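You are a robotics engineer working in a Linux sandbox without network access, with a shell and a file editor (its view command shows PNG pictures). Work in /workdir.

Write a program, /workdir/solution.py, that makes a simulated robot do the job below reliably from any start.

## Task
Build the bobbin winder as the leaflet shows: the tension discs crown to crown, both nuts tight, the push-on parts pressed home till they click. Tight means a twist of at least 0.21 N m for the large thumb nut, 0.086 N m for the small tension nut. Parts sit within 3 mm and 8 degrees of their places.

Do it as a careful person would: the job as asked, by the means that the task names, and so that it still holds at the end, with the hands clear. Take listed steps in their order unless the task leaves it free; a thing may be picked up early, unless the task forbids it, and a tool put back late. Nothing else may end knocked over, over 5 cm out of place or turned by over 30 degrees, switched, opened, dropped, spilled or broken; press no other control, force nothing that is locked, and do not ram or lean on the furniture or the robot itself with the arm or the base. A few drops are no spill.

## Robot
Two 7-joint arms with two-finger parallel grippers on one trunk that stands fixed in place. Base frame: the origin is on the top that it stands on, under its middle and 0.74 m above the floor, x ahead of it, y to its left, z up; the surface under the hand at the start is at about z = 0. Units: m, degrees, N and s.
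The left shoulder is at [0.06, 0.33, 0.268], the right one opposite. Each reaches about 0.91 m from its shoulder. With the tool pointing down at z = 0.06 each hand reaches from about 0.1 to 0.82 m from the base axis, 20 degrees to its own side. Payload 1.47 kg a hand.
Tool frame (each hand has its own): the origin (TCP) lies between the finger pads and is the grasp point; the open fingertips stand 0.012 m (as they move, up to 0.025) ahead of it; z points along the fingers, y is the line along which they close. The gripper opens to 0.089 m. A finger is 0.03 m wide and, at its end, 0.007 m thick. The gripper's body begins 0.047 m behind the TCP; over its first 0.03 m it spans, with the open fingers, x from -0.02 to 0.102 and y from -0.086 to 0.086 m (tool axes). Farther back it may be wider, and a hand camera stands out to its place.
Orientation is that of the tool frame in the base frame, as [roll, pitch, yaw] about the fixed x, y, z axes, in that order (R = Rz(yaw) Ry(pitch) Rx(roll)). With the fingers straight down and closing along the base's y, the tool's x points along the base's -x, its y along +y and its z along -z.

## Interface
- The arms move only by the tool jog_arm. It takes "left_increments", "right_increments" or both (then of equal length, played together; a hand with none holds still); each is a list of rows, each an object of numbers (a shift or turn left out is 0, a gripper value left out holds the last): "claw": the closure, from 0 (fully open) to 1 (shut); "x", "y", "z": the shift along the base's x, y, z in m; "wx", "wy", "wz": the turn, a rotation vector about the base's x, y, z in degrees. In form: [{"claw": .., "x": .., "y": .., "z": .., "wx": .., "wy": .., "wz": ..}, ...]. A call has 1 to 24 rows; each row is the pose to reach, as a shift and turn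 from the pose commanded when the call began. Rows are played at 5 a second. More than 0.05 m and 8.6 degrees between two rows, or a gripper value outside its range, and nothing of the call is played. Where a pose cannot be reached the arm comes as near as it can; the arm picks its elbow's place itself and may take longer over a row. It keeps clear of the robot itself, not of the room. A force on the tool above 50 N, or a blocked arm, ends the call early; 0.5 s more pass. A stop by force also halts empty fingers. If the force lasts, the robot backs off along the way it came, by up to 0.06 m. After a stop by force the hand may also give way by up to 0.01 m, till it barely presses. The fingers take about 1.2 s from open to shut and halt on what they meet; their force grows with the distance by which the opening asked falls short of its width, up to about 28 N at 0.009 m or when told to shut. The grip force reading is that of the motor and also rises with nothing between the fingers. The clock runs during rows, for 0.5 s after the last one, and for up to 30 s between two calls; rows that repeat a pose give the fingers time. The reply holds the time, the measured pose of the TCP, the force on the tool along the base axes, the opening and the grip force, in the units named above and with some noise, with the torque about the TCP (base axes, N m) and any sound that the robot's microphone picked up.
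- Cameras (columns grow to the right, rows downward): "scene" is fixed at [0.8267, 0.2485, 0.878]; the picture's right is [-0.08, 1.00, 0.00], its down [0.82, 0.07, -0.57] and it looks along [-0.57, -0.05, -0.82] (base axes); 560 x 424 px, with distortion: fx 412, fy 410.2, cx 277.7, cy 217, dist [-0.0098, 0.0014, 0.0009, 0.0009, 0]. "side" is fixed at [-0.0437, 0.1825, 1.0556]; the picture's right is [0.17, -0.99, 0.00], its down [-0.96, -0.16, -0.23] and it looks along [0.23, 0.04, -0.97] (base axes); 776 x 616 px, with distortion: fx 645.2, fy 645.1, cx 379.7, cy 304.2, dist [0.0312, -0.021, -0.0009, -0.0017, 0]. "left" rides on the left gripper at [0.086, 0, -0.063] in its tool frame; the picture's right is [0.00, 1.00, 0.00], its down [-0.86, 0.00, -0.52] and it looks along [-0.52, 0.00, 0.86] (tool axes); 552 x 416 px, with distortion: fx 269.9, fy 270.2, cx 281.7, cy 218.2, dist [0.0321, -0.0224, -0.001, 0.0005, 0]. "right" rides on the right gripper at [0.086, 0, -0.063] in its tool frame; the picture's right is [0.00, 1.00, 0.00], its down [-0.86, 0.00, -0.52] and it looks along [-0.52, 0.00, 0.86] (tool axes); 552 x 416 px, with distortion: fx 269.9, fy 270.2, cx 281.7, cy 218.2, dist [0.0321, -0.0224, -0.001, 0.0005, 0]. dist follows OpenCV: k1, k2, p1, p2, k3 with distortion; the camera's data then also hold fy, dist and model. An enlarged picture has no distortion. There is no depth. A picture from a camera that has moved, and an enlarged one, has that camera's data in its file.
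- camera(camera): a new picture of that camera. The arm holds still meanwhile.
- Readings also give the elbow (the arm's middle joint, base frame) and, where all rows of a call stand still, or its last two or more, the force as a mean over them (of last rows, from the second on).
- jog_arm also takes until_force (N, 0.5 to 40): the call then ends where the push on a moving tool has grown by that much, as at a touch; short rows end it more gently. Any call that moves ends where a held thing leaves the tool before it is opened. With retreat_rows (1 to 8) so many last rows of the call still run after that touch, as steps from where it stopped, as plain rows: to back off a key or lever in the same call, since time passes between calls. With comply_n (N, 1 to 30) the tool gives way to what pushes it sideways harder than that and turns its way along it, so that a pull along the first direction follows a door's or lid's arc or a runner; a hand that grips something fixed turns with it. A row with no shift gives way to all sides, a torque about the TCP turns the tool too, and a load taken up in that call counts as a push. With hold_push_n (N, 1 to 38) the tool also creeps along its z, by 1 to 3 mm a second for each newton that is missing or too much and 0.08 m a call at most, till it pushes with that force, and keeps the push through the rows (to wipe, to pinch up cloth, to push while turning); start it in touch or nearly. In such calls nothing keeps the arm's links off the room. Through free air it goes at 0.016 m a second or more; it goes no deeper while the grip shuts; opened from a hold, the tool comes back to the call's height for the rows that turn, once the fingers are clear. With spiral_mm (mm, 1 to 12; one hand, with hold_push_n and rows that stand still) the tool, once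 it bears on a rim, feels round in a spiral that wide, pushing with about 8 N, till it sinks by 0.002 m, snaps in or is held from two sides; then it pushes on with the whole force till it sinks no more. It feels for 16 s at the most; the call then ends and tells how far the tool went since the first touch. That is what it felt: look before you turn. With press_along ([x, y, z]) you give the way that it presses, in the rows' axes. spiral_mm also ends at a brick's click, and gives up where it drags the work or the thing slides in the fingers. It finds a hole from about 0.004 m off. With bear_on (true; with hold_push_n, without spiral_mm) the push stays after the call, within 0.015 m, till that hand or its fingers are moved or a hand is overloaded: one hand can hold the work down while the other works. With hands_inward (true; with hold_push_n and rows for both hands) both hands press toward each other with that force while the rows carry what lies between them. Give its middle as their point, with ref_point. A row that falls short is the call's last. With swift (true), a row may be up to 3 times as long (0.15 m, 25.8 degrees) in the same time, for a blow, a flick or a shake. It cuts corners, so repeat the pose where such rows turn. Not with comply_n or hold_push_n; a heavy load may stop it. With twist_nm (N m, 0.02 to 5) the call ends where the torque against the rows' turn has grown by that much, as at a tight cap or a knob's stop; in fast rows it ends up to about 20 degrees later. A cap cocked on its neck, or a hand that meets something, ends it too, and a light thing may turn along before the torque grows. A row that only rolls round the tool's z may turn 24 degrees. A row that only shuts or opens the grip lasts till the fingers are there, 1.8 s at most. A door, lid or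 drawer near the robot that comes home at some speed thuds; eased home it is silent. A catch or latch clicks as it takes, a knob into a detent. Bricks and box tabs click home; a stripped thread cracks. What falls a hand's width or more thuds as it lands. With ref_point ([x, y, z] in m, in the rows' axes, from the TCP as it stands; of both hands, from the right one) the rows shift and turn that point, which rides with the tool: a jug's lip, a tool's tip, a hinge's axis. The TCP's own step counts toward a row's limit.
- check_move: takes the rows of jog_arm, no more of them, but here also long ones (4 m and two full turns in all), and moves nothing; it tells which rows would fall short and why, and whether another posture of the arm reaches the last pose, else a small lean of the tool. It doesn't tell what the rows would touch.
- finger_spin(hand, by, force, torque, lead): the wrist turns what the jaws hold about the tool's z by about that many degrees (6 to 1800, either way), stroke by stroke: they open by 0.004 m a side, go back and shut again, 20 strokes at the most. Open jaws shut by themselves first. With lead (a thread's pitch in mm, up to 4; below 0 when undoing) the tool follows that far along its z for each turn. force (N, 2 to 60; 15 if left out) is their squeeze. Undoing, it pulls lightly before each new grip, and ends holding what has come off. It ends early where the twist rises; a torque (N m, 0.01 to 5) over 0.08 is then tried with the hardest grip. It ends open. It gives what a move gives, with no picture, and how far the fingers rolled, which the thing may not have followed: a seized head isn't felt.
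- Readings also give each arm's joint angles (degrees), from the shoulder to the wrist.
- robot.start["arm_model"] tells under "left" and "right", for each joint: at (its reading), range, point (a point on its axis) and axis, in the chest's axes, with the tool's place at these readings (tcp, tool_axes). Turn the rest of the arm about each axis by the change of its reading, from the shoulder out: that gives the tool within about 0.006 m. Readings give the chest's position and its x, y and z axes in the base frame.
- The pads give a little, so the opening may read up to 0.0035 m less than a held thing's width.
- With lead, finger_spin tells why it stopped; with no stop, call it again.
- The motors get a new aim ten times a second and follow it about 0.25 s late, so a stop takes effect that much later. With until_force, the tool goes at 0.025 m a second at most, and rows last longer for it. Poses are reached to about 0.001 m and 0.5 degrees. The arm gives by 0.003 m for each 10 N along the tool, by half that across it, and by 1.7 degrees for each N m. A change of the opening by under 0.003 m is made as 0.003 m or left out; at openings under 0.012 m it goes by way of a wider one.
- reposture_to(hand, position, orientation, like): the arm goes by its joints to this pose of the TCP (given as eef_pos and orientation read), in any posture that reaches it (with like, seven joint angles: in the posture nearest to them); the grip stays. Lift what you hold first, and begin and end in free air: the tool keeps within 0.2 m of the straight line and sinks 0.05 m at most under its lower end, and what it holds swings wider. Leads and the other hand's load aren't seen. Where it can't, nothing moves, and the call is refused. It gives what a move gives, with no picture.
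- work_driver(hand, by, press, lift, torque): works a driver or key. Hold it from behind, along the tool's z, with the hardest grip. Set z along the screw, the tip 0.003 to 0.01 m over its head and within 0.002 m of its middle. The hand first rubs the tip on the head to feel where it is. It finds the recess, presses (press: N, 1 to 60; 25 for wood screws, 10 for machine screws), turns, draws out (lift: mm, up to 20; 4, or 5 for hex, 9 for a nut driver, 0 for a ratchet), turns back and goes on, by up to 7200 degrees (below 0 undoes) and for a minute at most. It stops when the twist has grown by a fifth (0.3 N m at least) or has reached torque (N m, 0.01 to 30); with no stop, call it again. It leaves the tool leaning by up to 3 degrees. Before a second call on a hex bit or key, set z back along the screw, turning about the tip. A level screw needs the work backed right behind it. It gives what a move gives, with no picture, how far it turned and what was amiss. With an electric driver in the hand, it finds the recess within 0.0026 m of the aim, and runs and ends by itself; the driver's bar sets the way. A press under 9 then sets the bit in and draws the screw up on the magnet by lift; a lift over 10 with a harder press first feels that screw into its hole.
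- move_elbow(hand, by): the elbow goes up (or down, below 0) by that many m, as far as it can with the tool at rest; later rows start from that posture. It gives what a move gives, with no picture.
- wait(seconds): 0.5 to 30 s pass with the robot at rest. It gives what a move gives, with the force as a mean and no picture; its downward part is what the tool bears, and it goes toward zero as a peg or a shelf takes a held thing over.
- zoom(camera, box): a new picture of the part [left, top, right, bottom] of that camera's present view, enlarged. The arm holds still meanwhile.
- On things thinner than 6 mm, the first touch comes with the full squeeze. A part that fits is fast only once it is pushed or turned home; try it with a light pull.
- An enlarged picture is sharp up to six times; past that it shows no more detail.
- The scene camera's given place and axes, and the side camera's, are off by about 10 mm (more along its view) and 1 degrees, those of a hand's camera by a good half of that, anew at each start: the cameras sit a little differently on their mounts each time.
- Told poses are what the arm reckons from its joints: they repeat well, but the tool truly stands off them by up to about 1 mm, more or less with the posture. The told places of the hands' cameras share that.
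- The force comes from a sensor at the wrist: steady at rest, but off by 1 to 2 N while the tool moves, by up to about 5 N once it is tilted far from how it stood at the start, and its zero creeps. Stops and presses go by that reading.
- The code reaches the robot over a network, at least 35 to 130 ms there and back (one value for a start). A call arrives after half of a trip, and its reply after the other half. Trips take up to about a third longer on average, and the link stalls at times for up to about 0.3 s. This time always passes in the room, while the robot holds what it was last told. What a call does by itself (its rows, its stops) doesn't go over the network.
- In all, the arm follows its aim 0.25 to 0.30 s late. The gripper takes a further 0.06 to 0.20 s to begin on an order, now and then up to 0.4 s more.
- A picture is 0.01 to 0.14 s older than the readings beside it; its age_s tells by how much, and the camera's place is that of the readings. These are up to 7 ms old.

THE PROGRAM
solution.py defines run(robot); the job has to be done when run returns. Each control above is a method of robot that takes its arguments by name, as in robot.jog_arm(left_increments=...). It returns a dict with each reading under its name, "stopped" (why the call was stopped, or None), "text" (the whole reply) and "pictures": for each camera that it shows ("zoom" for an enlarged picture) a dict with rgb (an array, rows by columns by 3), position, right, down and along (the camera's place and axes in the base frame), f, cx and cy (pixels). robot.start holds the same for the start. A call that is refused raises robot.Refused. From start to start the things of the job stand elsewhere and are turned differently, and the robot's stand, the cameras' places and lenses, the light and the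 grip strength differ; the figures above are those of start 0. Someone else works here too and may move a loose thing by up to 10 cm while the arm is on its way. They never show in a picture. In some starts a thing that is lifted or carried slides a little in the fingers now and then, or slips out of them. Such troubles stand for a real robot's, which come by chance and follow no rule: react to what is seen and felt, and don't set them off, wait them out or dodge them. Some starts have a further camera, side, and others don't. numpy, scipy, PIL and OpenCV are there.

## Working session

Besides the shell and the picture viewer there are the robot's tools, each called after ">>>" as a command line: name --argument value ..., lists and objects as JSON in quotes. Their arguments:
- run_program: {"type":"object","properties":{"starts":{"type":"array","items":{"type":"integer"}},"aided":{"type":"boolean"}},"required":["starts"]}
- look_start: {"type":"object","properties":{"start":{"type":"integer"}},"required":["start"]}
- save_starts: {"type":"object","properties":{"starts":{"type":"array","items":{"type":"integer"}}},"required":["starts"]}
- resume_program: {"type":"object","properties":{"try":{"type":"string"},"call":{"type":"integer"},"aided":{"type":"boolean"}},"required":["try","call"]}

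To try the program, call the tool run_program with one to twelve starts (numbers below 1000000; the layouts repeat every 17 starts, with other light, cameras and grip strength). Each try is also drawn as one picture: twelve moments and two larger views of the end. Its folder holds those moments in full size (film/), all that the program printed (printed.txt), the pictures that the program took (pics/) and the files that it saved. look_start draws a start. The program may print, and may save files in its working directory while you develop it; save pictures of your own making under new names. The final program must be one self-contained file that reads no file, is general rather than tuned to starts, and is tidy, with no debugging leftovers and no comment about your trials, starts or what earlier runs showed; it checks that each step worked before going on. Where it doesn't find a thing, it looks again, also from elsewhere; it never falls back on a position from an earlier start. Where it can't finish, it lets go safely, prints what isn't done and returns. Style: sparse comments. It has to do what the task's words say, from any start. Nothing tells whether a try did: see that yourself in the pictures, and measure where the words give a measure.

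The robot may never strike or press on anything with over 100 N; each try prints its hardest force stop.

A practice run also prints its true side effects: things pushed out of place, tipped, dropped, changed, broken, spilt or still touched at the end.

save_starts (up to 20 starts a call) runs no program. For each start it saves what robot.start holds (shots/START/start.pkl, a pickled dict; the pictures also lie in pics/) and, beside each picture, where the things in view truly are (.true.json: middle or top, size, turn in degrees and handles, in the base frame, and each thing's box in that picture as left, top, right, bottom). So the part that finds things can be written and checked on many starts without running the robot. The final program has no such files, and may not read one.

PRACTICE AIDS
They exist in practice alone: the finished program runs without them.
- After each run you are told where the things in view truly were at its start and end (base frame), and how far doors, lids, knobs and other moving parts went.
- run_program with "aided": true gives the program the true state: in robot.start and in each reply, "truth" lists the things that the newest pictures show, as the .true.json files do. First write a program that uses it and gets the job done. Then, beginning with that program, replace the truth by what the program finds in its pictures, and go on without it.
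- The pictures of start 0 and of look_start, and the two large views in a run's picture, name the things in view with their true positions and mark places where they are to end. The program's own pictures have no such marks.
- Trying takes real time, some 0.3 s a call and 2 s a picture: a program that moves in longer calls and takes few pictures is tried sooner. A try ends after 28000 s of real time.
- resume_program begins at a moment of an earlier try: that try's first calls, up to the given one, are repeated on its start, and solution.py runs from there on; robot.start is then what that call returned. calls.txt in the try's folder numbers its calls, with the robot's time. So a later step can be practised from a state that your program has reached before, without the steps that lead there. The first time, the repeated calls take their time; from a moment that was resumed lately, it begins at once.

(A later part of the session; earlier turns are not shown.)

```bash
cd /workdir && cat src/30_kit.py src/50_pick.py
```

```text
# ---------------------------------------------------------------- the kit

TOP = 12  # height of the plate and of the peg board
PLATE, BOARD = Slab(268.6, 122.6, TOP), Slab(159.6, 159.6, TOP)
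PEG_PITCH, PEG_SHOULDER = 55, 20
LEAFLET_WIDTH, LEAFLET_HEIGHT, LEAFLET_SLOPE = 420, 310, 60
SITES = {'axle': (-70, 0), 'pin': (-0.6, 0), 'post': (52, -32), 'guide hole': (52, 35), 'spool hole': (105, 12)}
CRANK_RADIUS, CRANK_FOOT = 42, 9.2


def ring(bore, radius, height, inner, outer):
    return Solid([(bore, inner), (bore + inner, 0), (radius - outer, 0), (radius, outer), (radius, height - outer),
                  (radius - outer, height), (bore + inner, height), (bore, height - inner)])


def stud(collar, shoulder, radius, height, chamfer):
    return Solid([(0, 0), (collar, 0), (collar, shoulder - 0.5), (collar - 0.5, shoulder), (radius, shoulder),
                  (radius, height - chamfer), (radius - chamfer, height), (0, height)])


def upside_down(solid):
    return Solid((solid.outline * [1, -1] + [0, solid.height])[::-1])


HOLE = Solid([(0, 0), (3.45, 0), (3.45, 0.02), (0, 0.02)])
SCREW = Solid([(0, 0), (4.5, 0), (4.5, 1), (3.7, 2), (0, 2)])
CRANK_PIN = Solid([(0, 0), (3, 0), (3, 15.4), (2, 16.4), (0, 16.4)])
FIXTURES = {'axle': stud(12, 6, 4, 44, 1.5), 'pin': stud(8, 4, 3, 17.5, 1), 'post': stud(7.5, 12, 3, 46, 1.3),
            'guide hole': HOLE, 'spool hole': HOLE}
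SCREWS = [(u, v, 0) for u in (-124.2, 124.2) for v in (-51.1, 51.1)]
DISC = Solid([(3.33, 0), (13, 0), (13, 1.5), (10, 2.63), (7, 3.45), (3.33, 4)])

BUSH = ring(4.25, 8, 24.3, 1, 1)
SPINDLE = Solid([(0, 0), (12.1, 0), (12.5, 0.4), (12.5, 1.4), (12, 1.9), (9, 1.9), (9, 20.9), (8, 21.9), (2.9, 21.9),
                 (2.9, 34.9), (1.9, 35.9), (0, 35.9)])
BOBBIN = Solid([(3.1, 0), (10.2, 0), (10.2, 1.2), (4.8, 1.2), (4.8, 10.3), (10.2, 10.3), (10.2, 11.5), (3.5, 11.5),
                (3.1, 11.1)])
WHEEL = Solid([(8.26, 1), (9.26, 0), (53.5, 0), (55, 1.5), (55, 7.7), (53.5, 9.2), (50.8, 9.2), (50.75, 9.15),
               (49.6, 9.15), (49.55, 9.2), (16, 9.2), (16, 21.6), (15.4, 22.2), (8.76, 22.2), (8.26, 21.7)])
THUMB_NUT = Solid([(4.3, 0), (9, 0), (9, 3), (14, 3), (14, 14.5), (13.5, 15), (4.9, 15), (4.3, 14.4)])
KNOB = Solid([(0, 0), (8.2, 0), (9, 0.8), (9, 17.5), (10.5, 23), (10.5, 30), (9.7, 32.4), (7.5, 34), (0, 34)])
GUIDE_POST = Solid([(0, 0), (2, 0), (3, 1), (3, 8), (7, 8), (7, 24), (4.2, 27), (4.2, 29), (7, 32), (7, 39.5),
                    (6.2, 41), (4.5, 42), (0, 42)])
SPOOL_PIN = Solid([(0, 0), (2, 0), (3, 1), (3, 8), (9, 8), (9, 15.2), (8.2, 16), (3.25, 16), (3.25, 85), (2.25, 86),
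                   (0, 86)])
SPOOL = Solid([(3.7, 0), (13.5, 0), (13.5, 4.1), (10.5, 4.1), (12.5, 8), (12.5, 47.5), (10.5, 51.4), (13.5, 51.4),
               (13.5, 55.5), (3.7, 55.5)])
STOPPER = Solid([(3.2, 0), (14, 0), (14, 2.3), (13.5, 2.8), (8, 2.8), (8, 12.3), (7.3, 13), (4, 13), (3.2, 12.2)])

# The jaws take a part by a width at a height, their tips that much deeper.
Hold = namedtuple('Hold', 'width height depth')

# The parts in the leaflet's order. Each slides a way along its host, till its foot is seat above the host's foot.
Part = namedtuple('Part', 'solid tint holds host way seat')
PARTS = {
    'bush': Part(BUSH, 'brass', [Hold(16, 17, 8)], 'axle', 38, 6),
    'spindle': Part(SPINDLE, 'steel', [Hold(18, 17, 10)], 'pin', 13.5, 4),
    'tyre': Part(ring(9.17, 14, 8, 1, 1.6), 'black', [Hold(28, 4, 3)], 'spindle', 19.9, 2),
    'bobbin': Part(BOBBIN, 'steel', [Hold(20.4, 6, 6)], 'spindle', 13.9, 22),
    'wheel': Part(WHEEL, 'red', [Hold(32, 17, 5.5)], 'axle', 23.9, 6.4),
    'washer': Part(ring(4.34, 12.5, 2.4, 0.6, 0.5), 'steel', [Hold(25, 1.2, 4)], 'axle', 13.7, 30.3),
    'large nut': Part(THUMB_NUT, 'brass', [Hold(28, 9, 5)], 'axle', 11.3, 32.7),
    'knob': Part(KNOB, 'wood', [Hold(21, 26, 8)], 'crank pin', 16.4, 0),
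    'lower disc': Part(DISC, 'steel', [Hold(26, 0.8, 4)], 'post', 34, 12),
    'upper disc': Part(upside_down(DISC), 'steel', [Hold(26, 3.2, 4)], 'post', 30, 16),
    'spring': Part(ring(4.8, 6.3, 14.2, 0.5, 0.5), 'black', [Hold(12.6, 9, 6)], 'post', 26, 20),
    'small nut': Part(ring(3.3, 10.4, 12, 0.6, 0.5), 'black', [Hold(20.8, 7, 4.5)], 'post', 12, 34),
    'guide post': Part(GUIDE_POST, 'white', [Hold(14, 35, 16), Hold(14, 18, 16)], 'guide hole', 8, -8),
    'spool pin': Part(SPOOL_PIN, 'steel', [Hold(6.5, 44, 16)], 'spool hole', 8, -8),
    'felt': Part(ring(3.9, 16, 4, 0.7, 0.5), 'red', [Hold(32, 2, 4)], 'spool pin', 70, 16),
    'spool': Part(SPOOL, 'green', [Hold(27, 52, 12)], 'spool pin', 66, 20),
    'stopper': Part(STOPPER, 'blue', [Hold(16, 9, 4.5), Hold(28, 1.4, 4)], 'spool pin', 10.5, 75.5)}
REVERSIBLE = ('bush', 'tyre', 'bobbin', 'washer', 'spring', 'small nut', 'felt', 'spool')
SNUG = ('bush', 'spindle', 'bobbin', 'wheel')
PUSH_ON = ('tyre', 'knob', 'guide post', 'spool pin', 'stopper')
NUTS = {'large nut': (1.25, 0.21), 'small nut': (1.0, 0.086)}  # pitch and least twist in N m

# Ranges of log(red / green), log(blue / green) and log(green).
TINTS = {'brass': ((0, 0.9), (-4, -0.6), (0, 9)), 'wood': ((0.2, 0.6), (-0.85, -0.35), (3.6, 9)),
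         'red': ((0.55, 4), (-0.6, 0.3), (0, 9)), 'green': ((-4, -0.2), (-0.5, 0.2), (0, 9)),
         'blue': ((-4, 0), (0.25, 4), (0, 9)), 'black': ((-0.3, 0.35), (-0.35, 0.25), (0, 3.9)),
         'steel': ((-0.2, 0.4), (-0.35, 0.2), (3.5, 9)), 'white': ((-0.2, 0.3), (-0.3, 0.2), (3.8, 9))}


def tint_match(name, colours, distance):
    """From 0 to 1, how well colours suit a part; steel mirrors any colour, so from close by its outline has to do."""
    tint, light = PARTS[name].tint, np.log(colours.reshape(-1, 3) + 10)
    hues, (low, high) = np.c_[light[:, ::2] - light[:, 1:2], light[:, 1]], np.transpose(TINTS[tint])
    share = ((hues > low) & (hues < high)).all(1).sum() / max(len(hues), 1)
    return np.clip(4 * share, 0.8 * (tint == 'steel' and distance < 230), 1)


def on_plate(plate, site, height=0):
    return plate @ frame((*SITES[site], height))


def plate_bodies(plate):
    return ([(solid, on_plate(plate, site)) for site, solid in FIXTURES.items()]
            + [(SCREW, plate @ frame(at)) for at in SCREWS])


def blocks_of(solid, pose):
    """Upright cylinders that fill a body."""
    levels = np.unique(solid.outline[:, 1])
    radii = [np.flatnonzero(solid.mask[int((a + b) / 2 / solid.GRAIN) + 4]).max(initial=0) * solid.GRAIN + 0.3
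             for a, b in zip(levels, levels[1:])]
    runs = []
    for low, high, radius in zip(levels, levels[1:], radii):
        if runs and abs(radius - runs[-1][2]) < 2.5:
            runs[-1] = (runs[-1][0], high, max(radius, runs[-1][2]))
        else:
            runs.append((low, high, radius))
    return [cylinder(pose @ frame(low * Z), radius, high - low) for low, high, radius in runs]


def crank_of(wheel):
    return wheel @ frame((CRANK_RADIUS, 0, CRANK_FOOT))


def bodies_of(name, pose):
    return [(PARTS[name].solid, pose)] + [(CRANK_PIN, crank_of(pose))] * (name == 'wheel')


def skin_of(solid):
    """Small spheres over the outside of a body."""
    return np.array([(r * np.cos(angle), r * np.sin(angle), z, 1) for r, z in solid.outline
                     for angle in np.linspace(0, 2 * np.pi, int(np.clip(r, 8, 24)), False)])


# ---------------------------------------------------------------- taking and putting down

CARRY_HEIGHT = 68
LEANS = tuple(sign * lean for lean in (0, 12, 20, 26, 35, 45, 55, 63, 70) for sign in (1, -1))

# A held part is to come down by rise to any of the poses, and may be let go above it by any of the lifts.
Goal = namedtuple('Goal', 'poses rise lifts leans')


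def squared(pose):
    """The same axis and foot, with x in the upright plane through the axis."""
    return frame(place_of(pose), heading(axis_of(pose)) * Z) @ frame(turn=tilt_of(pose) * Y)


def reversed_pose(name, pose):
    return pose @ frame(PARTS[name].solid.height * Z, 180 * X)


def spun(pose):
    return np.array([pose @ frame(turn=spin * Z) for spin in YAWS])


class Picker(Store):
    """Takes loose parts so that they can be brought to a goal, by way of the bench if need be."""

    def grasps(self, name, pose, hold, leans):
        """Tool poses that take a part across its axis with the fingertips clear of its support, and their costs."""
        contact, skin = apply(pose, hold.height * Z), apply(pose, skin_of(PARTS[name].solid)[:, :3])
        headroom = contact[2] - self.support_under(middle_of(name, pose))[1] - 0.7
        tools, costs = [], []
        for yaw in YAWS:
            square = squared(pose) @ downward(yaw)
            plumb = 5 * round(np.degrees(np.arctan2(-square[2, 0], -square[2, 2])) / 5)
            for tilt in {0, *(plumb + lean for lean in leans)}:
                tool = square @ frame(turn=tilt * Y)
                lean, roll, down = -tool[2, :3]
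                room = headroom - abs(roll) * (hold.width / 2 + 7)
                least = np.clip(FINGER_HALF_WIDTH - min(room, hold.depth + 12 * abs(lean)) / (2 * abs(lean) + 1e-6), 0, 10)
                asides = {np.sign(lean) * least, *((-9, 9) if leans or tilt else ())}
                for aside in asides if down > 0.3 > abs(roll) else ():
                    depth = min(hold.depth, (room - FINGER_HALF_WIDTH * abs(lean) + aside * lean) / down)
                    at = moved(tool, contact - apply(tool, (aside, 0, tip_reach(hold.width) - depth)))
                    x, y, z = apply(inverse(at), skin).T
                    wider = (abs(y) > hold.width / 2 + 0.5) & (abs(x) < FINGER_HALF_WIDTH + 1) & (z < tip_reach(hold.width) + 0.5)
                    if depth > min(2.5, headroom - 0.3) and not wider.any():
                        tools.append(at)
                        costs.append(abs(tilt) / 25 + 2 * lean ** 2 + 12 * abs(roll) + 4 / max(depth, 1) + abs(aside) / 8)
        return np.reshape(tools, (-1, 4, 4)), np.array(costs)

    def grasp_room(self, name, pose, hold, tools):
        """The room round the fingers while they close on a part."""
        near = (name, self.support_under(middle_of(name, pose))[0])
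        return np.minimum(*(self.hand_room(tools, hold.width + more, near=near, held=('unseen',)) for more in (0, 11)))

    def place_options(self, hand, name, grip, width, goal):
        """Ways to bring a part, gripped like this, to a goal; each is tagged with the part's pose and the lift."""
        tools, held = goal.poses @ inverse(grip), (name, 'unseen')
        lifts = np.full(len(tools), np.inf)
        for lift in goal.lifts:
            index = np.flatnonzero(lifts == np.inf)
            room = np.minimum(*(self.hand_room(raised(tools[index], lift), width + more, held=held) for more in (1.5, 7)))
            lifts[index[room > 0.7]] = lift
        index = np.flatnonzero(lifts < np.inf)
        poses, tools, lifts = goal.poses[index], tools[index], lifts[index]
        return [option._replace(tag=(poses[option.tag], lifts[option.tag])) for option in self.options(
            hand, raised(tools, lifts), width + 7, goal.rise - lifts, 0.3 * lifts, held=held)]

    def plan(self, name, pose, goal):
        """Ways to take a part from which it can be brought to a goal; each is tagged with the part's pose and the hold."""
        part, plans, onward, cheapest = PARTS[name], [], {}, np.inf
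        near = (name, self.support_under(middle_of(name, pose))[0])
        rise = max(CARRY_HEIGHT, part.solid.height * abs(pose[2, 2]) + 25 - part.holds[0].height + part.holds[0].depth)
        for leans in ((), goal.leans)[:1 + bool(goal.leans)]:
            picks = []
            for way_up in [pose, reversed_pose(name, pose)] if name in REVERSIBLE else [pose]:
                for hold in part.holds[:None if leans else 1]:
                    tools, costs = self.grasps(name, way_up, hold, leans)
                    costs = costs + 12 * np.exp(-self.grasp_room(name, pose, hold, tools).clip(-5) / 0.8)
                    picks += [pick._replace(tag=(way_up, hold), cost=pick.cost + 0.5 * (hand is not self.busy))
                              for hand in self.ready_hands()
                              for pick in self.options(hand, tools, hold.width + 11, rise, costs, near, ('unseen',))
                              if pick.cost < 40]
            for pick in sorted(picks, key=lambda pick: pick.cost):
                if pick.cost > cheapest + 1:
                    break
                grip = inverse(pick.pose) @ pick.tag[0]
                key = (pick.hand.side, *np.round(np.r_[place_of(grip) / 2, 12 * grip[:3, 0 if name == 'wheel' else 2]]))
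                if key not in onward:
                    onward[key] = self.place_options(pick.hand, name, grip, pick.tag[1].width, goal)[:1]
                for place in onward[key]:
                    plans.append(pick._replace(cost=pick.cost + place.cost))
                    cheapest = min(cheapest, plans[-1].cost)
            if cheapest < 13:
                break
        return sorted(plans, key=lambda plan: plan.cost)

    def pick(self, name, goal):
        """Takes a loose part; returns the hand, or None if no grasp leads to the goal."""
        for count in range(4):
            option = self.reach(self.plan(name, self.loose[name].pose, goal))
            if option is None:
                return None
            hand, (planned, hold) = option.hand, option.tag
            self.set_jaws(hand, hold.width + 11)
            self.inspect(hand, name)
            pose = self.loose[name].pose
            pose = reversed_pose(name, pose) if name in REVERSIBLE and axis_of(pose) @ axis_of(planned) < 0 else pose
            before, after = (apply(each, hold.height * Z) for each in (planned, pose))
            turn = turn_between(planned, pose) if name == 'wheel' else np.degrees(np.cross(axis_of(planned), axis_of(pose)))
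            #L log('PICK', name, hand.side, 'cost %.1f' % option.cost, 'lean %.0f' % (180 - tilt_of(option.pose)), 'off', after - before, turn, 'grip', place_of(inverse(option.pose) @ planned))
            target = frame(after, turn) @ frame(-before) @ option.pose
            change = max(norm(after - before) / 3, abs(after - before)[2], norm(turn) / 4)
            if (axis_of(pose) @ axis_of(planned) > 0 and change < 1 + count / 3
                    and self.grasp_room(name, pose, hold, target[None])[0] > 1 - count / 2):
                self.grasp(hand, name, pose, hold, target)
                return hand
        raise Trouble(f'the {name} could not be measured')

    def grasp(self, hand, name, pose, hold, target):
        tips = apply(target, finger_spheres(hold.width)[-4:, :3])[:, 2].min() - 0.5
        top = apply(pose, skin_of(PARTS[name].solid)[:, :3])[:, 2].max()
        advance = (tip_reach(hold.width) - tip_reach(hand.width)) * -target[2, 2]
        close_to_support = tips < self.support_under(middle_of(name, pose))[1] + 1.5
        self.jog(hand, raised(target, max(top + 8 - tips, 10)))
        if (self.jog(hand, raised(target, 3), step=4, until_force=4)
                or self.jog(hand, raised(target, -(advance + 2) * close_to_support), step=1, until_force=3)):
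            self.jog(hand, raised(hand.aim, advance + 0.4))
        elif close_to_support:
            self.jog(hand, target)
        if hand.pose[2, 3] < target[2, 3] + 2.5:
            self.jog(hand, hand.aim, 0, dwell=2)
        self.forget(middle_of(name, pose), 5)
        self.last_seen[name] = middle_of(name, pose)
        if not hold.width - 4 < hand.width < hold.width + 2:
            raise Trouble(f'the fingers missed the {name}')
        grip = inverse(hand.pose) @ pose
        contact = apply(grip, hold.height * Z)
        square = np.degrees(np.cross(axis_of(grip), unit(axis_of(grip) * [1, 0, 1])))
        hand.held, hand.held_width, hand.came_from = name, hand.width, pose
        self.set_grip(hand, frame(contact * [1, 0, 1], square) @ frame(-contact) @ grip)
        self.sort_out()
        self.measure_grip(hand, resting=True)
        self.jog(hand, raised(hand.aim, 6), step=3)
        self.withdraw(hand)

    def set_grip(self, hand, grip):
        hand.grip, hand.load = grip, carried(grip[None], skin_of(PARTS[hand.held].solid))[0]

    def measure_grip(self, hand, resting=False):
        """Sees how the part sits between the fingers; tells whether it has slid.

        One picture hardly tells a shift along the fingers from one across them. But while the part still rests its
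        height is known, and later it is far likelier to slide down than aside."""
        name = hand.held
        view = self.zoom(hand, middle_of(name, hand.pose @ hand.grip), 22 + size_of(name))
        down = unit(-view.tool[2, :3] * [1, 0, 1])
        axes = np.array([np.cross(Y, down), Y, down])

        def grip_at(x):
            return swung(name, hand.grip, np.r_[x[:3] @ axes, x[3:]])

        def bodies(x):
            return [(view, *body) for body in bodies_of(name, view.tool @ grip_at(x))]

        def share(x, slack=0.25):
            found, length = view.support(*bodies(x)[0][1:], slack=slack)
            return found * min(1, length / (whole + 1e-6))

        def fitted(asides, drops, tilts, sigma):
            starts = np.array([(aside, 0, drop, 0, tilt, 0) for aside in asides for drop in drops for tilt in tilts], float)
            rough = max(starts, key=lambda x: share(x, 0.6) - 0.015 * norm(x * [1, 0, 1, 0, 0.3, 0]))
            return fit(bodies, rough, sigma, [2, 1.2, 0.7, 0.4, 0.3])

        whole = view.support(*bodies(np.zeros(6))[0][1:])[1]
        if resting:
            x = fitted([0], [0], [0], [1.5, 0.5, 0.15, 0.4, 0.5, 2])
        else:
            x = fitted([0], range(-4, 9), [0], [0.12, 0.3, 2, 0.3, 0.4, 2])
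            free = fitted(np.arange(-7.5, 8, 1.5), (-4, -2, 0, 2, 4), range(-20, 21, 5), [2, 0.5, 2, 0.7, 4, 2])
            #L log('   likely', x, '%.2f' % share(x), 'free', free, '%.2f' % share(free))
            x = free if share(free) > share(x) + 0.3 else x
        self.set_grip(hand, grip_at(x))
        #L log('GRIP', name, 'rest' if resting else '', x, '%.2f' % share(0 * x)); truth_grip(hand)
        return (abs(x[[0, 2, 4]]) > [1.5, 1.5, 3]).any()

    def let_go(self, hand, width):
        hand.empty()
        self.set_jaws(hand, width + 8)
        self.withdraw(hand)

    def free_spots(self):
        """A few places on the bench with room round them, within easy reach of the hands; the best first."""
        grid = apply(self.room, np.mgrid[-400:401:20, -280:141:20, 0:1].reshape(3, -1).T)
        room = distances(self.blocks(('bench', 'unseen')), np.c_[grid + 6 * Z, np.zeros(len(grid))])
        stretch = np.mean([((norm(grid - hand.foot) - 420) / 160) ** 2 for hand in self.ready_hands()], 0)
        costs, spots = 12 * np.exp(-room / 35) + stretch + norm(grid - place_of(self.plate)) / 300, []
        for _ in range(3):
            spots.append(grid[costs.argmin()])
            costs = costs + 20 * (norm(grid - spots[-1]) < 130)
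        return spots

    def rests(self, name):
        """Poses in which a part may be let go on a free spot, grouped by tilt and spot, the more upright first."""
        solid, spots = PARTS[name].solid, self.free_spots()
        tilts = [tilt_of(stance) for stance in solid.stances]
        if tilts[0] < 1:
            tipping = np.degrees(np.arctan2(solid.outline[solid.outline[:, 1] < 0.1, 0].max(), solid.middle[2]))
            tilts += [share * tipping for share in (0.4, 0.8) if tipping > 40]
        return [standing(solid, tilt, spot) for tilt in sorted(tilts) for spot in spots]

    def bench_goal(self, poses, lifts=(0, 2, 4)):
        return Goal(np.concatenate([spun(pose) for pose in poses]), CARRY_HEIGHT, lifts, LEANS)

    def set_down(self, hand, wished=()):
        """Puts the held part on the bench: as wished, or so that it rests, or back, or else just as it is held."""
        name = hand.held
        as_held = standing(PARTS[name].solid, tilt_of(hand.pose @ hand.grip), self.free_spots()[0])
        goals = [self.bench_goal(poses) for poses in (*wished, *self.rests(name), [hand.came_from])]
        for goal in goals + [self.bench_goal(as_held, range(0, 30, 3))]:
            option = self.reach(self.place_options(hand, name, hand.grip, hand.held_width, goal))
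            if option is not None:
                self.jog(hand, raised(option.pose, 14))
                self.jog(hand, raised(option.pose, -1.5 * (option.tag[1] == 0)), step=1.5, until_force=3)
                self.last_seen[name] = middle_of(name, hand.pose @ hand.grip)
                return self.let_go(hand, hand.width + 4)
        raise Impasse(f'the {name} can be neither put on nor put down')

    def rearrange(self, name, goal):
        """Moves a part to a free spot, more upright than it is or at least so that it can go to its goal."""
        tilt = tilt_of(self.loose[name].pose)
        tilt = min(tilt, 180 - tilt) if name in REVERSIBLE else tilt
        for poses in self.rests(name):
            if tilt_of(poses[0]) > tilt - 20:
                poses = [pose for pose in poses if tilt_of(pose) < tilt + 35 and self.plan(name, pose, goal)]
            hand = self.pick(name, self.bench_goal(poses)) if poses else None
            if hand is not None:
                #L log('REARRANGE', name, tilt, '->', tilt_of(poses[0]), place_of(poses[0]))
                return self.set_down(hand, [poses])
        raise Trouble(f'the {name} is out of reach')

    def fetch(self, name, goal):
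        """Gets a part into a hand so that it can go to its goal, and returns the hand."""
        for count in range(5):
            if not self.sure_of(name):
                self.find(name)
            hand = self.pick(name, goal)
            if hand is not None:
                return hand
            if count == 0:
                hand, _ = self.look(self.ready_hands(), middle_of(name, self.loose[name].pose), 170, 200, skip=(name,))
                if hand is not None:
                    self.inspect(hand, name)
            else:
                self.rearrange(name, goal)
        raise Trouble(f'the {name} is out of reach')
```

```bash
cd /workdir && cat src/40_find.py; cat dev/sec.sh; cat dev/trace.py
```

```text
# ---------------------------------------------------------------- finding things

YAWS = np.arange(0, 360, 15)


class Bench(Rig):
    """Finds the plate, the leaflet, the peg board and the loose parts."""

    def __init__(self, robot):
        super().__init__(robot)
        self.plate = self.room = self.board = self.leaflet = None
        self.start_shape = np.vstack([self.body(hand, hand.joints)[0] for hand in self.hands])

    def ready_hands(self):
        return sorted((hand for hand in self.hands if hand.plate is not None), key=lambda hand: hand is not self.busy)

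    def look(self, hands, point, distance, span, yaws=YAWS, yaw_costs=0, skip=()):
        """Brings a hand's camera to see a point from this distance; returns the hand and its picture."""
        poses, costs = [], []
        for tilt in (0, -18, 18):
            for yaw, cost in zip(yaws, np.broadcast_to(yaw_costs, len(yaws))):
                pose = downward(yaw, tilt)
                poses.append(moved(pose, point - apply(pose, CAMERA_AT + distance * unit(np.array([-0.47, 0, 1])))))
                costs.append(cost + abs(tilt) / 18)
        sight = self.in_sight([apply(pose, CAMERA_AT) for pose in poses], point, ('unseen', *skip))
        costs = costs + 6 * np.exp(-np.maximum(sight, 0) / (0.12 * span))
        options = [option._replace(cost=option.cost + (hand is not hands[0]))
                   for hand in hands for option in self.options(hand, poses, FULL_OPENING, costs=costs)]
        option = self.reach(sorted(options, key=lambda option: option.cost))
        if option is None:
            return None, None
        if option.hand.width < FULL_OPENING - 5:
            self.set_jaws(option.hand, FULL_OPENING)
        return option.hand, self.zoom(option.hand, point, span)

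    def set_plate(self, plate):
        self.plate = plate
        self.room = plate if place_of(plate) @ plate[:3, 1] > 0 else plate @ frame(turn=180 * Z)
        self.room = moved(self.room, -place_of(self.room) * Z)
        self.things['plate'] = [box(plate, -PLATE.half - TOP * Z, PLATE.half)]
        for site in ('axle', 'pin', 'post'):
            self.things[site] = blocks_of(FIXTURES[site], on_plate(plate, site))

    def set_leaflet(self, foot, half_width):
        """The leaflet leans back from its foot line, and the bench may end right behind it."""
        self.leaflet = (foot, half_width)
        slope = foot @ frame(turn=LEAFLET_SLOPE * X)
        depth = LEAFLET_HEIGHT * np.cos(np.radians(LEAFLET_SLOPE))
        self.things['leaflet'] = [box(slope, (-half_width, -4, -60), (half_width, LEAFLET_HEIGHT, 6)),
                                  box(foot, (-half_width, 0.6 * depth, 0), (half_width, 1.3 * depth, 160))]
        own = np.vstack([self.start_shape, [(*hand.foot, 150) for hand in self.hands]])
        local = apply(inverse(self.room), own[:, :3])
        back = max(apply(inverse(self.room), place_of(foot))[1] + depth, (local[:, 1] + own[:, 3]).max())
        left, right = min(-580, local[:, 0].min() - 150), max(580, local[:, 0].max() + 300)
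        self.things['walls'] = [box(self.room, low, high) for low, high in (
            ((-2000, back, 0), (2000, 2000, 2000)), ((-2000, -2000, 0), (left, 2000, 2000)),
            ((right, -2000, 0), (2000, 2000, 2000)))]

    def find_plate(self):
        """Finds the plate, with the hands kept high and over the ground that the arms covered at the start."""
        for hand in self.hands:
            self.jog(hand, moved(hand.aim, max(0, 400 - hand.pose[2, 3]) * Z), FULL_OPENING)
        self.things['unseen'] = [box(frame(), (-900, -900, 0), (900, 900, 95))]
        sides = [frame(turn=yaw * Z) for yaw in YAWS[::2]]
        reaches = [(self.start_shape[:, :3] @ side[:3, 0] + self.start_shape[:, 3]).max() for side in sides]
        self.things['walls'] = [box(side, (max(reach, 250) + 10, -2000, 0), (2000, 2000, 2000))
                                for side, reach in zip(sides, reaches)]
        for distance in (470, 520, 490, 560):
            pictures = [self.call('camera', camera=name)['pictures'][name] for name in self.robot.start['pictures']]
            guesses = [find_dark_slab(View(picture), PLATE, TOP) for picture in pictures]
            for _, guess in sorted(guesses, key=lambda guess: -guess[0] + 9 * (norm(place_of(guess[1])) > 750))[:3]:
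                nearer = sorted(self.hands, key=lambda hand: norm(hand.foot - place_of(guess)))
                hand, view = self.look(nearer, place_of(guess), distance, 330,
                                       yaw_costs=self.random.uniform(0, 1, len(YAWS)))
                if view is not None and self.confirm_plate(view):
                    return hand
        raise Impasse('the base plate was not found')

    def confirm_plate(self, view):
        rough, found = find_dark_slab(view, PLATE, TOP)[1], []
        for way in (rough, rough @ frame(turn=180 * Z)):
            def bodies(x):
                return [(view, *body) for body in plate_bodies(shifted(way, x))]

            x = fit_from_afar(bodies, np.zeros(6), [15, 15, 9, 0.7, 0.7, 3], 35)
            shares = [view.support(solid, pose, slack=1.2)[0] for _, solid, pose in bodies(x)]
            found.append((np.mean(shares[:len(FIXTURES)]), shifted(way, x)))
        (worse, _), (better, plate) = sorted(found, key=lambda entry: entry[0])
        #L log('   plate %.2f %.2f' % (worse, better), place_of(plate))
        if better < max(0.4, worse + 0.15):
            return False
        self.set_plate(frame((*place_of(plate)[:2], TOP), heading(plate[:3, 0]) * Z))
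        self.set_leaflet(self.room @ frame((40, 140, 0)), 320)
        return True

    def calibrate(self, hand):
        """Learns how the camera truly sits on the hand, and where the plate stands by this arm's reckoning."""
        views, seen, plate = [], [], self.plate
        for height, along in ((240, 0), (200, -40), (170, 40), (125, -65), (125, 65), (125, 0)):
            crowding = sum((3 * np.cos(np.radians(YAWS - yaw) / 2) ** 8 for yaw in seen), 0 * YAWS)
            poses = [moved(downward(yaw), apply(plate, (share * along, 0, height)))
                     for share in (1, 0.5, 0) for yaw in YAWS]
            costs = np.add.outer([0, 2, 4], crowding).ravel()
            option = self.reach(self.options(hand, poses, FULL_OPENING, costs=costs))
            if option is not None:
                seen.append(heading(option.pose[:, 0]))
                views.append(self.zoom(hand, place_of(option.pose) - (height - 10) * Z, height))
        if len(views) < 3:
            return

        def bodies(x):
            listed = plate_bodies(shifted(plate, np.r_[x[6:9], 0, 0, x[9]]))
            for view in views:
                view.set_mount(frame(x[:3], x[3:6]))
            return [(view, solid, pose) for view in views for solid, pose in listed]

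        sigma = np.array([7, 7, 9, 0.8, 0.8, 0.8, 12, 12, 0.05, 3])
        x = fit_from_afar(bodies, fit_from_afar(bodies, np.zeros(10), sigma, 27), sigma, 12)
        x = fit(bodies, x, sigma, [2.5, 1.5, 1, 0.7])
        plate, x[6:] = shifted(plate, np.r_[x[6:9], 0, 0, x[9]]), 0
        x[8] = self.feel_plate(hand, plate) - plate[2, 3]
        x[:3] += x[8] * CAMERA[:3, :3].T @ -Z
        x = fit(bodies, x, sigma, [1, 0.7, 0.5, 0.5])
        if np.median([view.support(solid, pose, slack=0.4)[0] for view, solid, pose in bodies(x)
                      if view.shows(place_of(pose))]) > 0.3:
            hand.mount, hand.plate = frame(x[:3], x[3:6]), shifted(plate, np.r_[x[6:9], 0, 0, x[9]])

    def feel_plate(self, hand, plate):
        """The height of the plate's top, by a light touch of the shut fingertips."""
        self.set_jaws(hand, 10)
        reach = tip_reach(hand.width)
        poses = [moved(downward(yaw), apply(plate, (u, v, reach + 5))) for yaw in YAWS
                 for u, v in ((5, 38), (-25, -38), (-25, 38))]
        option = self.reach(self.options(hand, poses, hand.width, rise=85, near=('plate',), held=('unseen',)))
        level = plate[2, 3]
        if option is not None:
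            self.jog(hand, option.pose)
            if self.jog(hand, raised(option.pose, -9), step=1, until_force=3):
                level = np.clip(hand.pose[2, 3] - reach, level - 2, level + 2)
            self.jog(hand, option.hover, FULL_OPENING)
        return level

    def find_leaflet(self, hand):
        """Finds the line where the bench's colour gives way to the whiter paper."""
        toward = heading(-self.room[:3, 1])
        _, view = self.look([hand], apply(self.room, (40, 170, 0)), 450, 600, toward + np.array([0, -15, 15]))
        if view is None:
            return
        us, vs, count = np.arange(-400, 480, 2), np.arange(90, 360, 2), LEAFLET_WIDTH // 2
        found = []
        for yaw in np.arange(-14, 14.1, 1):
            base = self.room @ frame(turn=yaw * Z)
            image, shown = view.from_above(base, us, vs)
            white = np.where(shown, np.log((image[..., 2] + 8) / (image[..., 1] + 8)), np.nan)
            rise = np.nan_to_num(np.clip(white[6:] - white[:-6], -0.12, 0.12)).astype(np.float32)
            found.append((cv2.GaussianBlur(cv2.blur(rise, (count, 1)), (1, 7), 1.5), base))
        score, base = max(found, key=lambda entry: entry[0].max())
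        row = score.max(1).argmax()
        likely = us[score[row] > 0.96 * score.max()]
        if score.max() > 0.03:
            self.set_leaflet(base @ frame(((likely[0] + likely[-1]) / 2, vs[row + 3], 0)),
                             (LEAFLET_WIDTH + likely[-1] - likely[0]) / 2 + 5)

    def find_board(self, view):
        back = inverse(self.plate)
        contrast, rough = find_dark_slab(view, BOARD, TOP, lambda at: (abs(apply(back, at)) < PLATE.half + 8)[..., :2].all(-1))
        if contrast < 0.35:
            return
        starts = [shifted(rough, np.r_[rough[:3, :2] @ (u, v), 0, 0, 0]) for u in (-7, 0, 7) for v in (-7, 0, 7)]
        poses = [shifted(start, fit(lambda x: [(view, BOARD, shifted(start, x))], np.zeros(6), [6, 6, 0.1, 0.1, 0.1, 3],
                                    [4, 3, 2, 1.5])) for start in starts]
        board = max(poses + [self.board] * (self.board is not None), key=lambda pose: view.support(BOARD, pose, slack=1)[0])
        self.board = board
        self.things['board'] = [box(self.board, -BOARD.half - TOP * Z, BOARD.half)]
        self.things['pegs'] = [cylinder(self.board @ frame((u * PEG_PITCH, v * PEG_PITCH, 0)), 6.5, 11)
                               for u in (-1, 0, 1) for v in (-1, 0, 1)]

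    def in_view(self, view, points):
        """Whether the picture shows these places on the bench, and some room round them."""
        framed = view.shows(points[:, None] + 16 * np.array([X, -X, Y, -Y])).all(1) & (norm(points - view.eye) < 560)
        return framed & (self.in_sight(view.eye, points, ('unseen', 'pegs', *PARTS, *SITES)) > 2)

    def on_bench(self, points):
        solid = [block for name in ('leaflet', 'walls', 'mast', 'feet') for block in self.things[name]]
        return distances(solid, np.c_[points, np.full(len(points), 4)]) > 0
#!/bin/bash
# sec.sh run start part [width]
awk -v p="===== $3" 'index($0,"===== ")==1{on=(index($0,p)==1)} on' /workdir/runs/$(printf %03d $1)_start$2/log.txt | grep -v '^left_\|^right_\|^chest\|^t:\|^truth' | sed 's/left_increments://;s/right_increments://;s/jog_arm/jog/;s/  */ /g' | cut -c1-${4:-210}


# ======== development trace (not part of the final program)
import pickle, time, os
np.set_printoptions(precision=2, suppress=True, linewidth=200)
TR = dict(n=0, views=[], t=0, truth={})
import builtins
def log(*a):
    if 'f' not in TR: TR['f'] = open('log.txt', 'w')
    builtins.print(*a, file=TR['f'], flush=True)
def print(*a):
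    builtins.print(*a); log('PRINT', *a)
def _short(v):
    if isinstance(v, list) and v and isinstance(v[0], dict):
        return f"{len(v)}r:" + ' '.join(f"{k}={x * (1000 if k in 'xyz' else 1):.2f}" for k, x in v[-1].items() if abs(x) > 1e-5 or k == 'claw')
    if isinstance(v, list): return str(np.round(v, 3).tolist())
    return str(v)
def _call(self, control, **a):
    try:
        r = _call0(self, control, **a)
    except Trouble as e:
        log('  REFUSED', control, {k: _short(v) for k, v in a.items()}, e); raise
    TR['t'] = r.get('t', TR['t']); TR['last'] = r; TR['n'] += 1
    if 'truth' in r: TR['truth'] = r['truth']
    side = a.get('hand') or a.get('camera') or ('left' if 'left_increments' in a else 'right')
    h = self.hands[side == 'right']
    if control in ('zoom', 'camera'):
        TR['pic'] = r['pictures'].get('zoom') or r['pictures'][side]
    else:
        extra = ''
        if control == 'wait': h = TR.get('hand', h)
        TR['hand'] = h
        if control == 'reposture_to': extra = 'dq %s' % np.abs(np.degrees(h.joints) - a['like']).max().round(); a = dict(hand=side, like=[round(x) for x in a['like']])
        lines = [l for l in r['text'].split('\n') if not l.startswith(('left_', 'right_', 'chest', 't:', 'truth', 'left joints', 'right joints', 'stopped'))]
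        log(f"  [{TR['t']:.1f}] {control}", ' '.join(f'{k}:{_short(v)}' for k, v in a.items()), '->', place_of(h.pose).round(1), f'w{h.width:.1f}', 'F', h.force.round(1), extra, (r['stopped'] or '')[:90], '|', ' / '.join(lines)[:400])
    return r
_call0 = Rig.call; Rig.call = _call
def _zoom(self, hand, point, span):
    v = _zoom0(self, hand, point, span); v.id = len(TR['views'])
    TR['views'].append(dict(pic=TR['pic'], call=TR['n'], mount=hand.mount.copy(), tool=hand.pose.copy(), width=hand.width, side=hand.side, point=np.array(point), span=span, truth=TR['truth'], t=TR['t'], tag=TR.get('tag'), fn=__import__('sys')._getframe(1).f_code.co_name, grip=hand.grip, held=hand.held, built=dict(getattr(self, 'built', {})), loose={n: g.pose for n, g in getattr(self, 'loose', {}).items()}))
    log(f'  view {v.id} {hand.side} at', np.round(point), span)
    return v
_zoom0 = Rig.zoom; Rig.zoom = _zoom
def truth_grip(hand):
    for t in TR['last'].get('truth', []):
        c = 1000 * np.array(t['centre'])
        m = apply(hand.pose @ hand.grip, PARTS[hand.held].solid.height / 2 * Z)
        if norm(c - m) < 12: log('   truth-est (tool axes)', t['name'], (c - m) @ hand.pose[:3, :3], t['tilt'], round(tilt_of(hand.pose @ hand.grip)))
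_run0 = run
def run(robot):
    try:
        _run0(robot)
    finally:
        print('t', TR['t'], 'cpu', round(time.process_time())); dump(TR['job'])
def dump(job):
    st = {k: v for k, v in vars(job).items() if k in ('plate', 'room', 'board', 'leaflet', 'built', 'start_shape', 'fast', 'last_seen')}
    st['things'] = {k: [tuple(b) for b in v] for k, v in job.things.items()}
    st['hands'] = {h.side: (h.mount, h.plate) for h in job.hands}
    pickle.dump(dict(views=TR['views'], state=st, start=job.robot.start, extra=TR.get('extra')), open('out.pkl', 'wb'))
```

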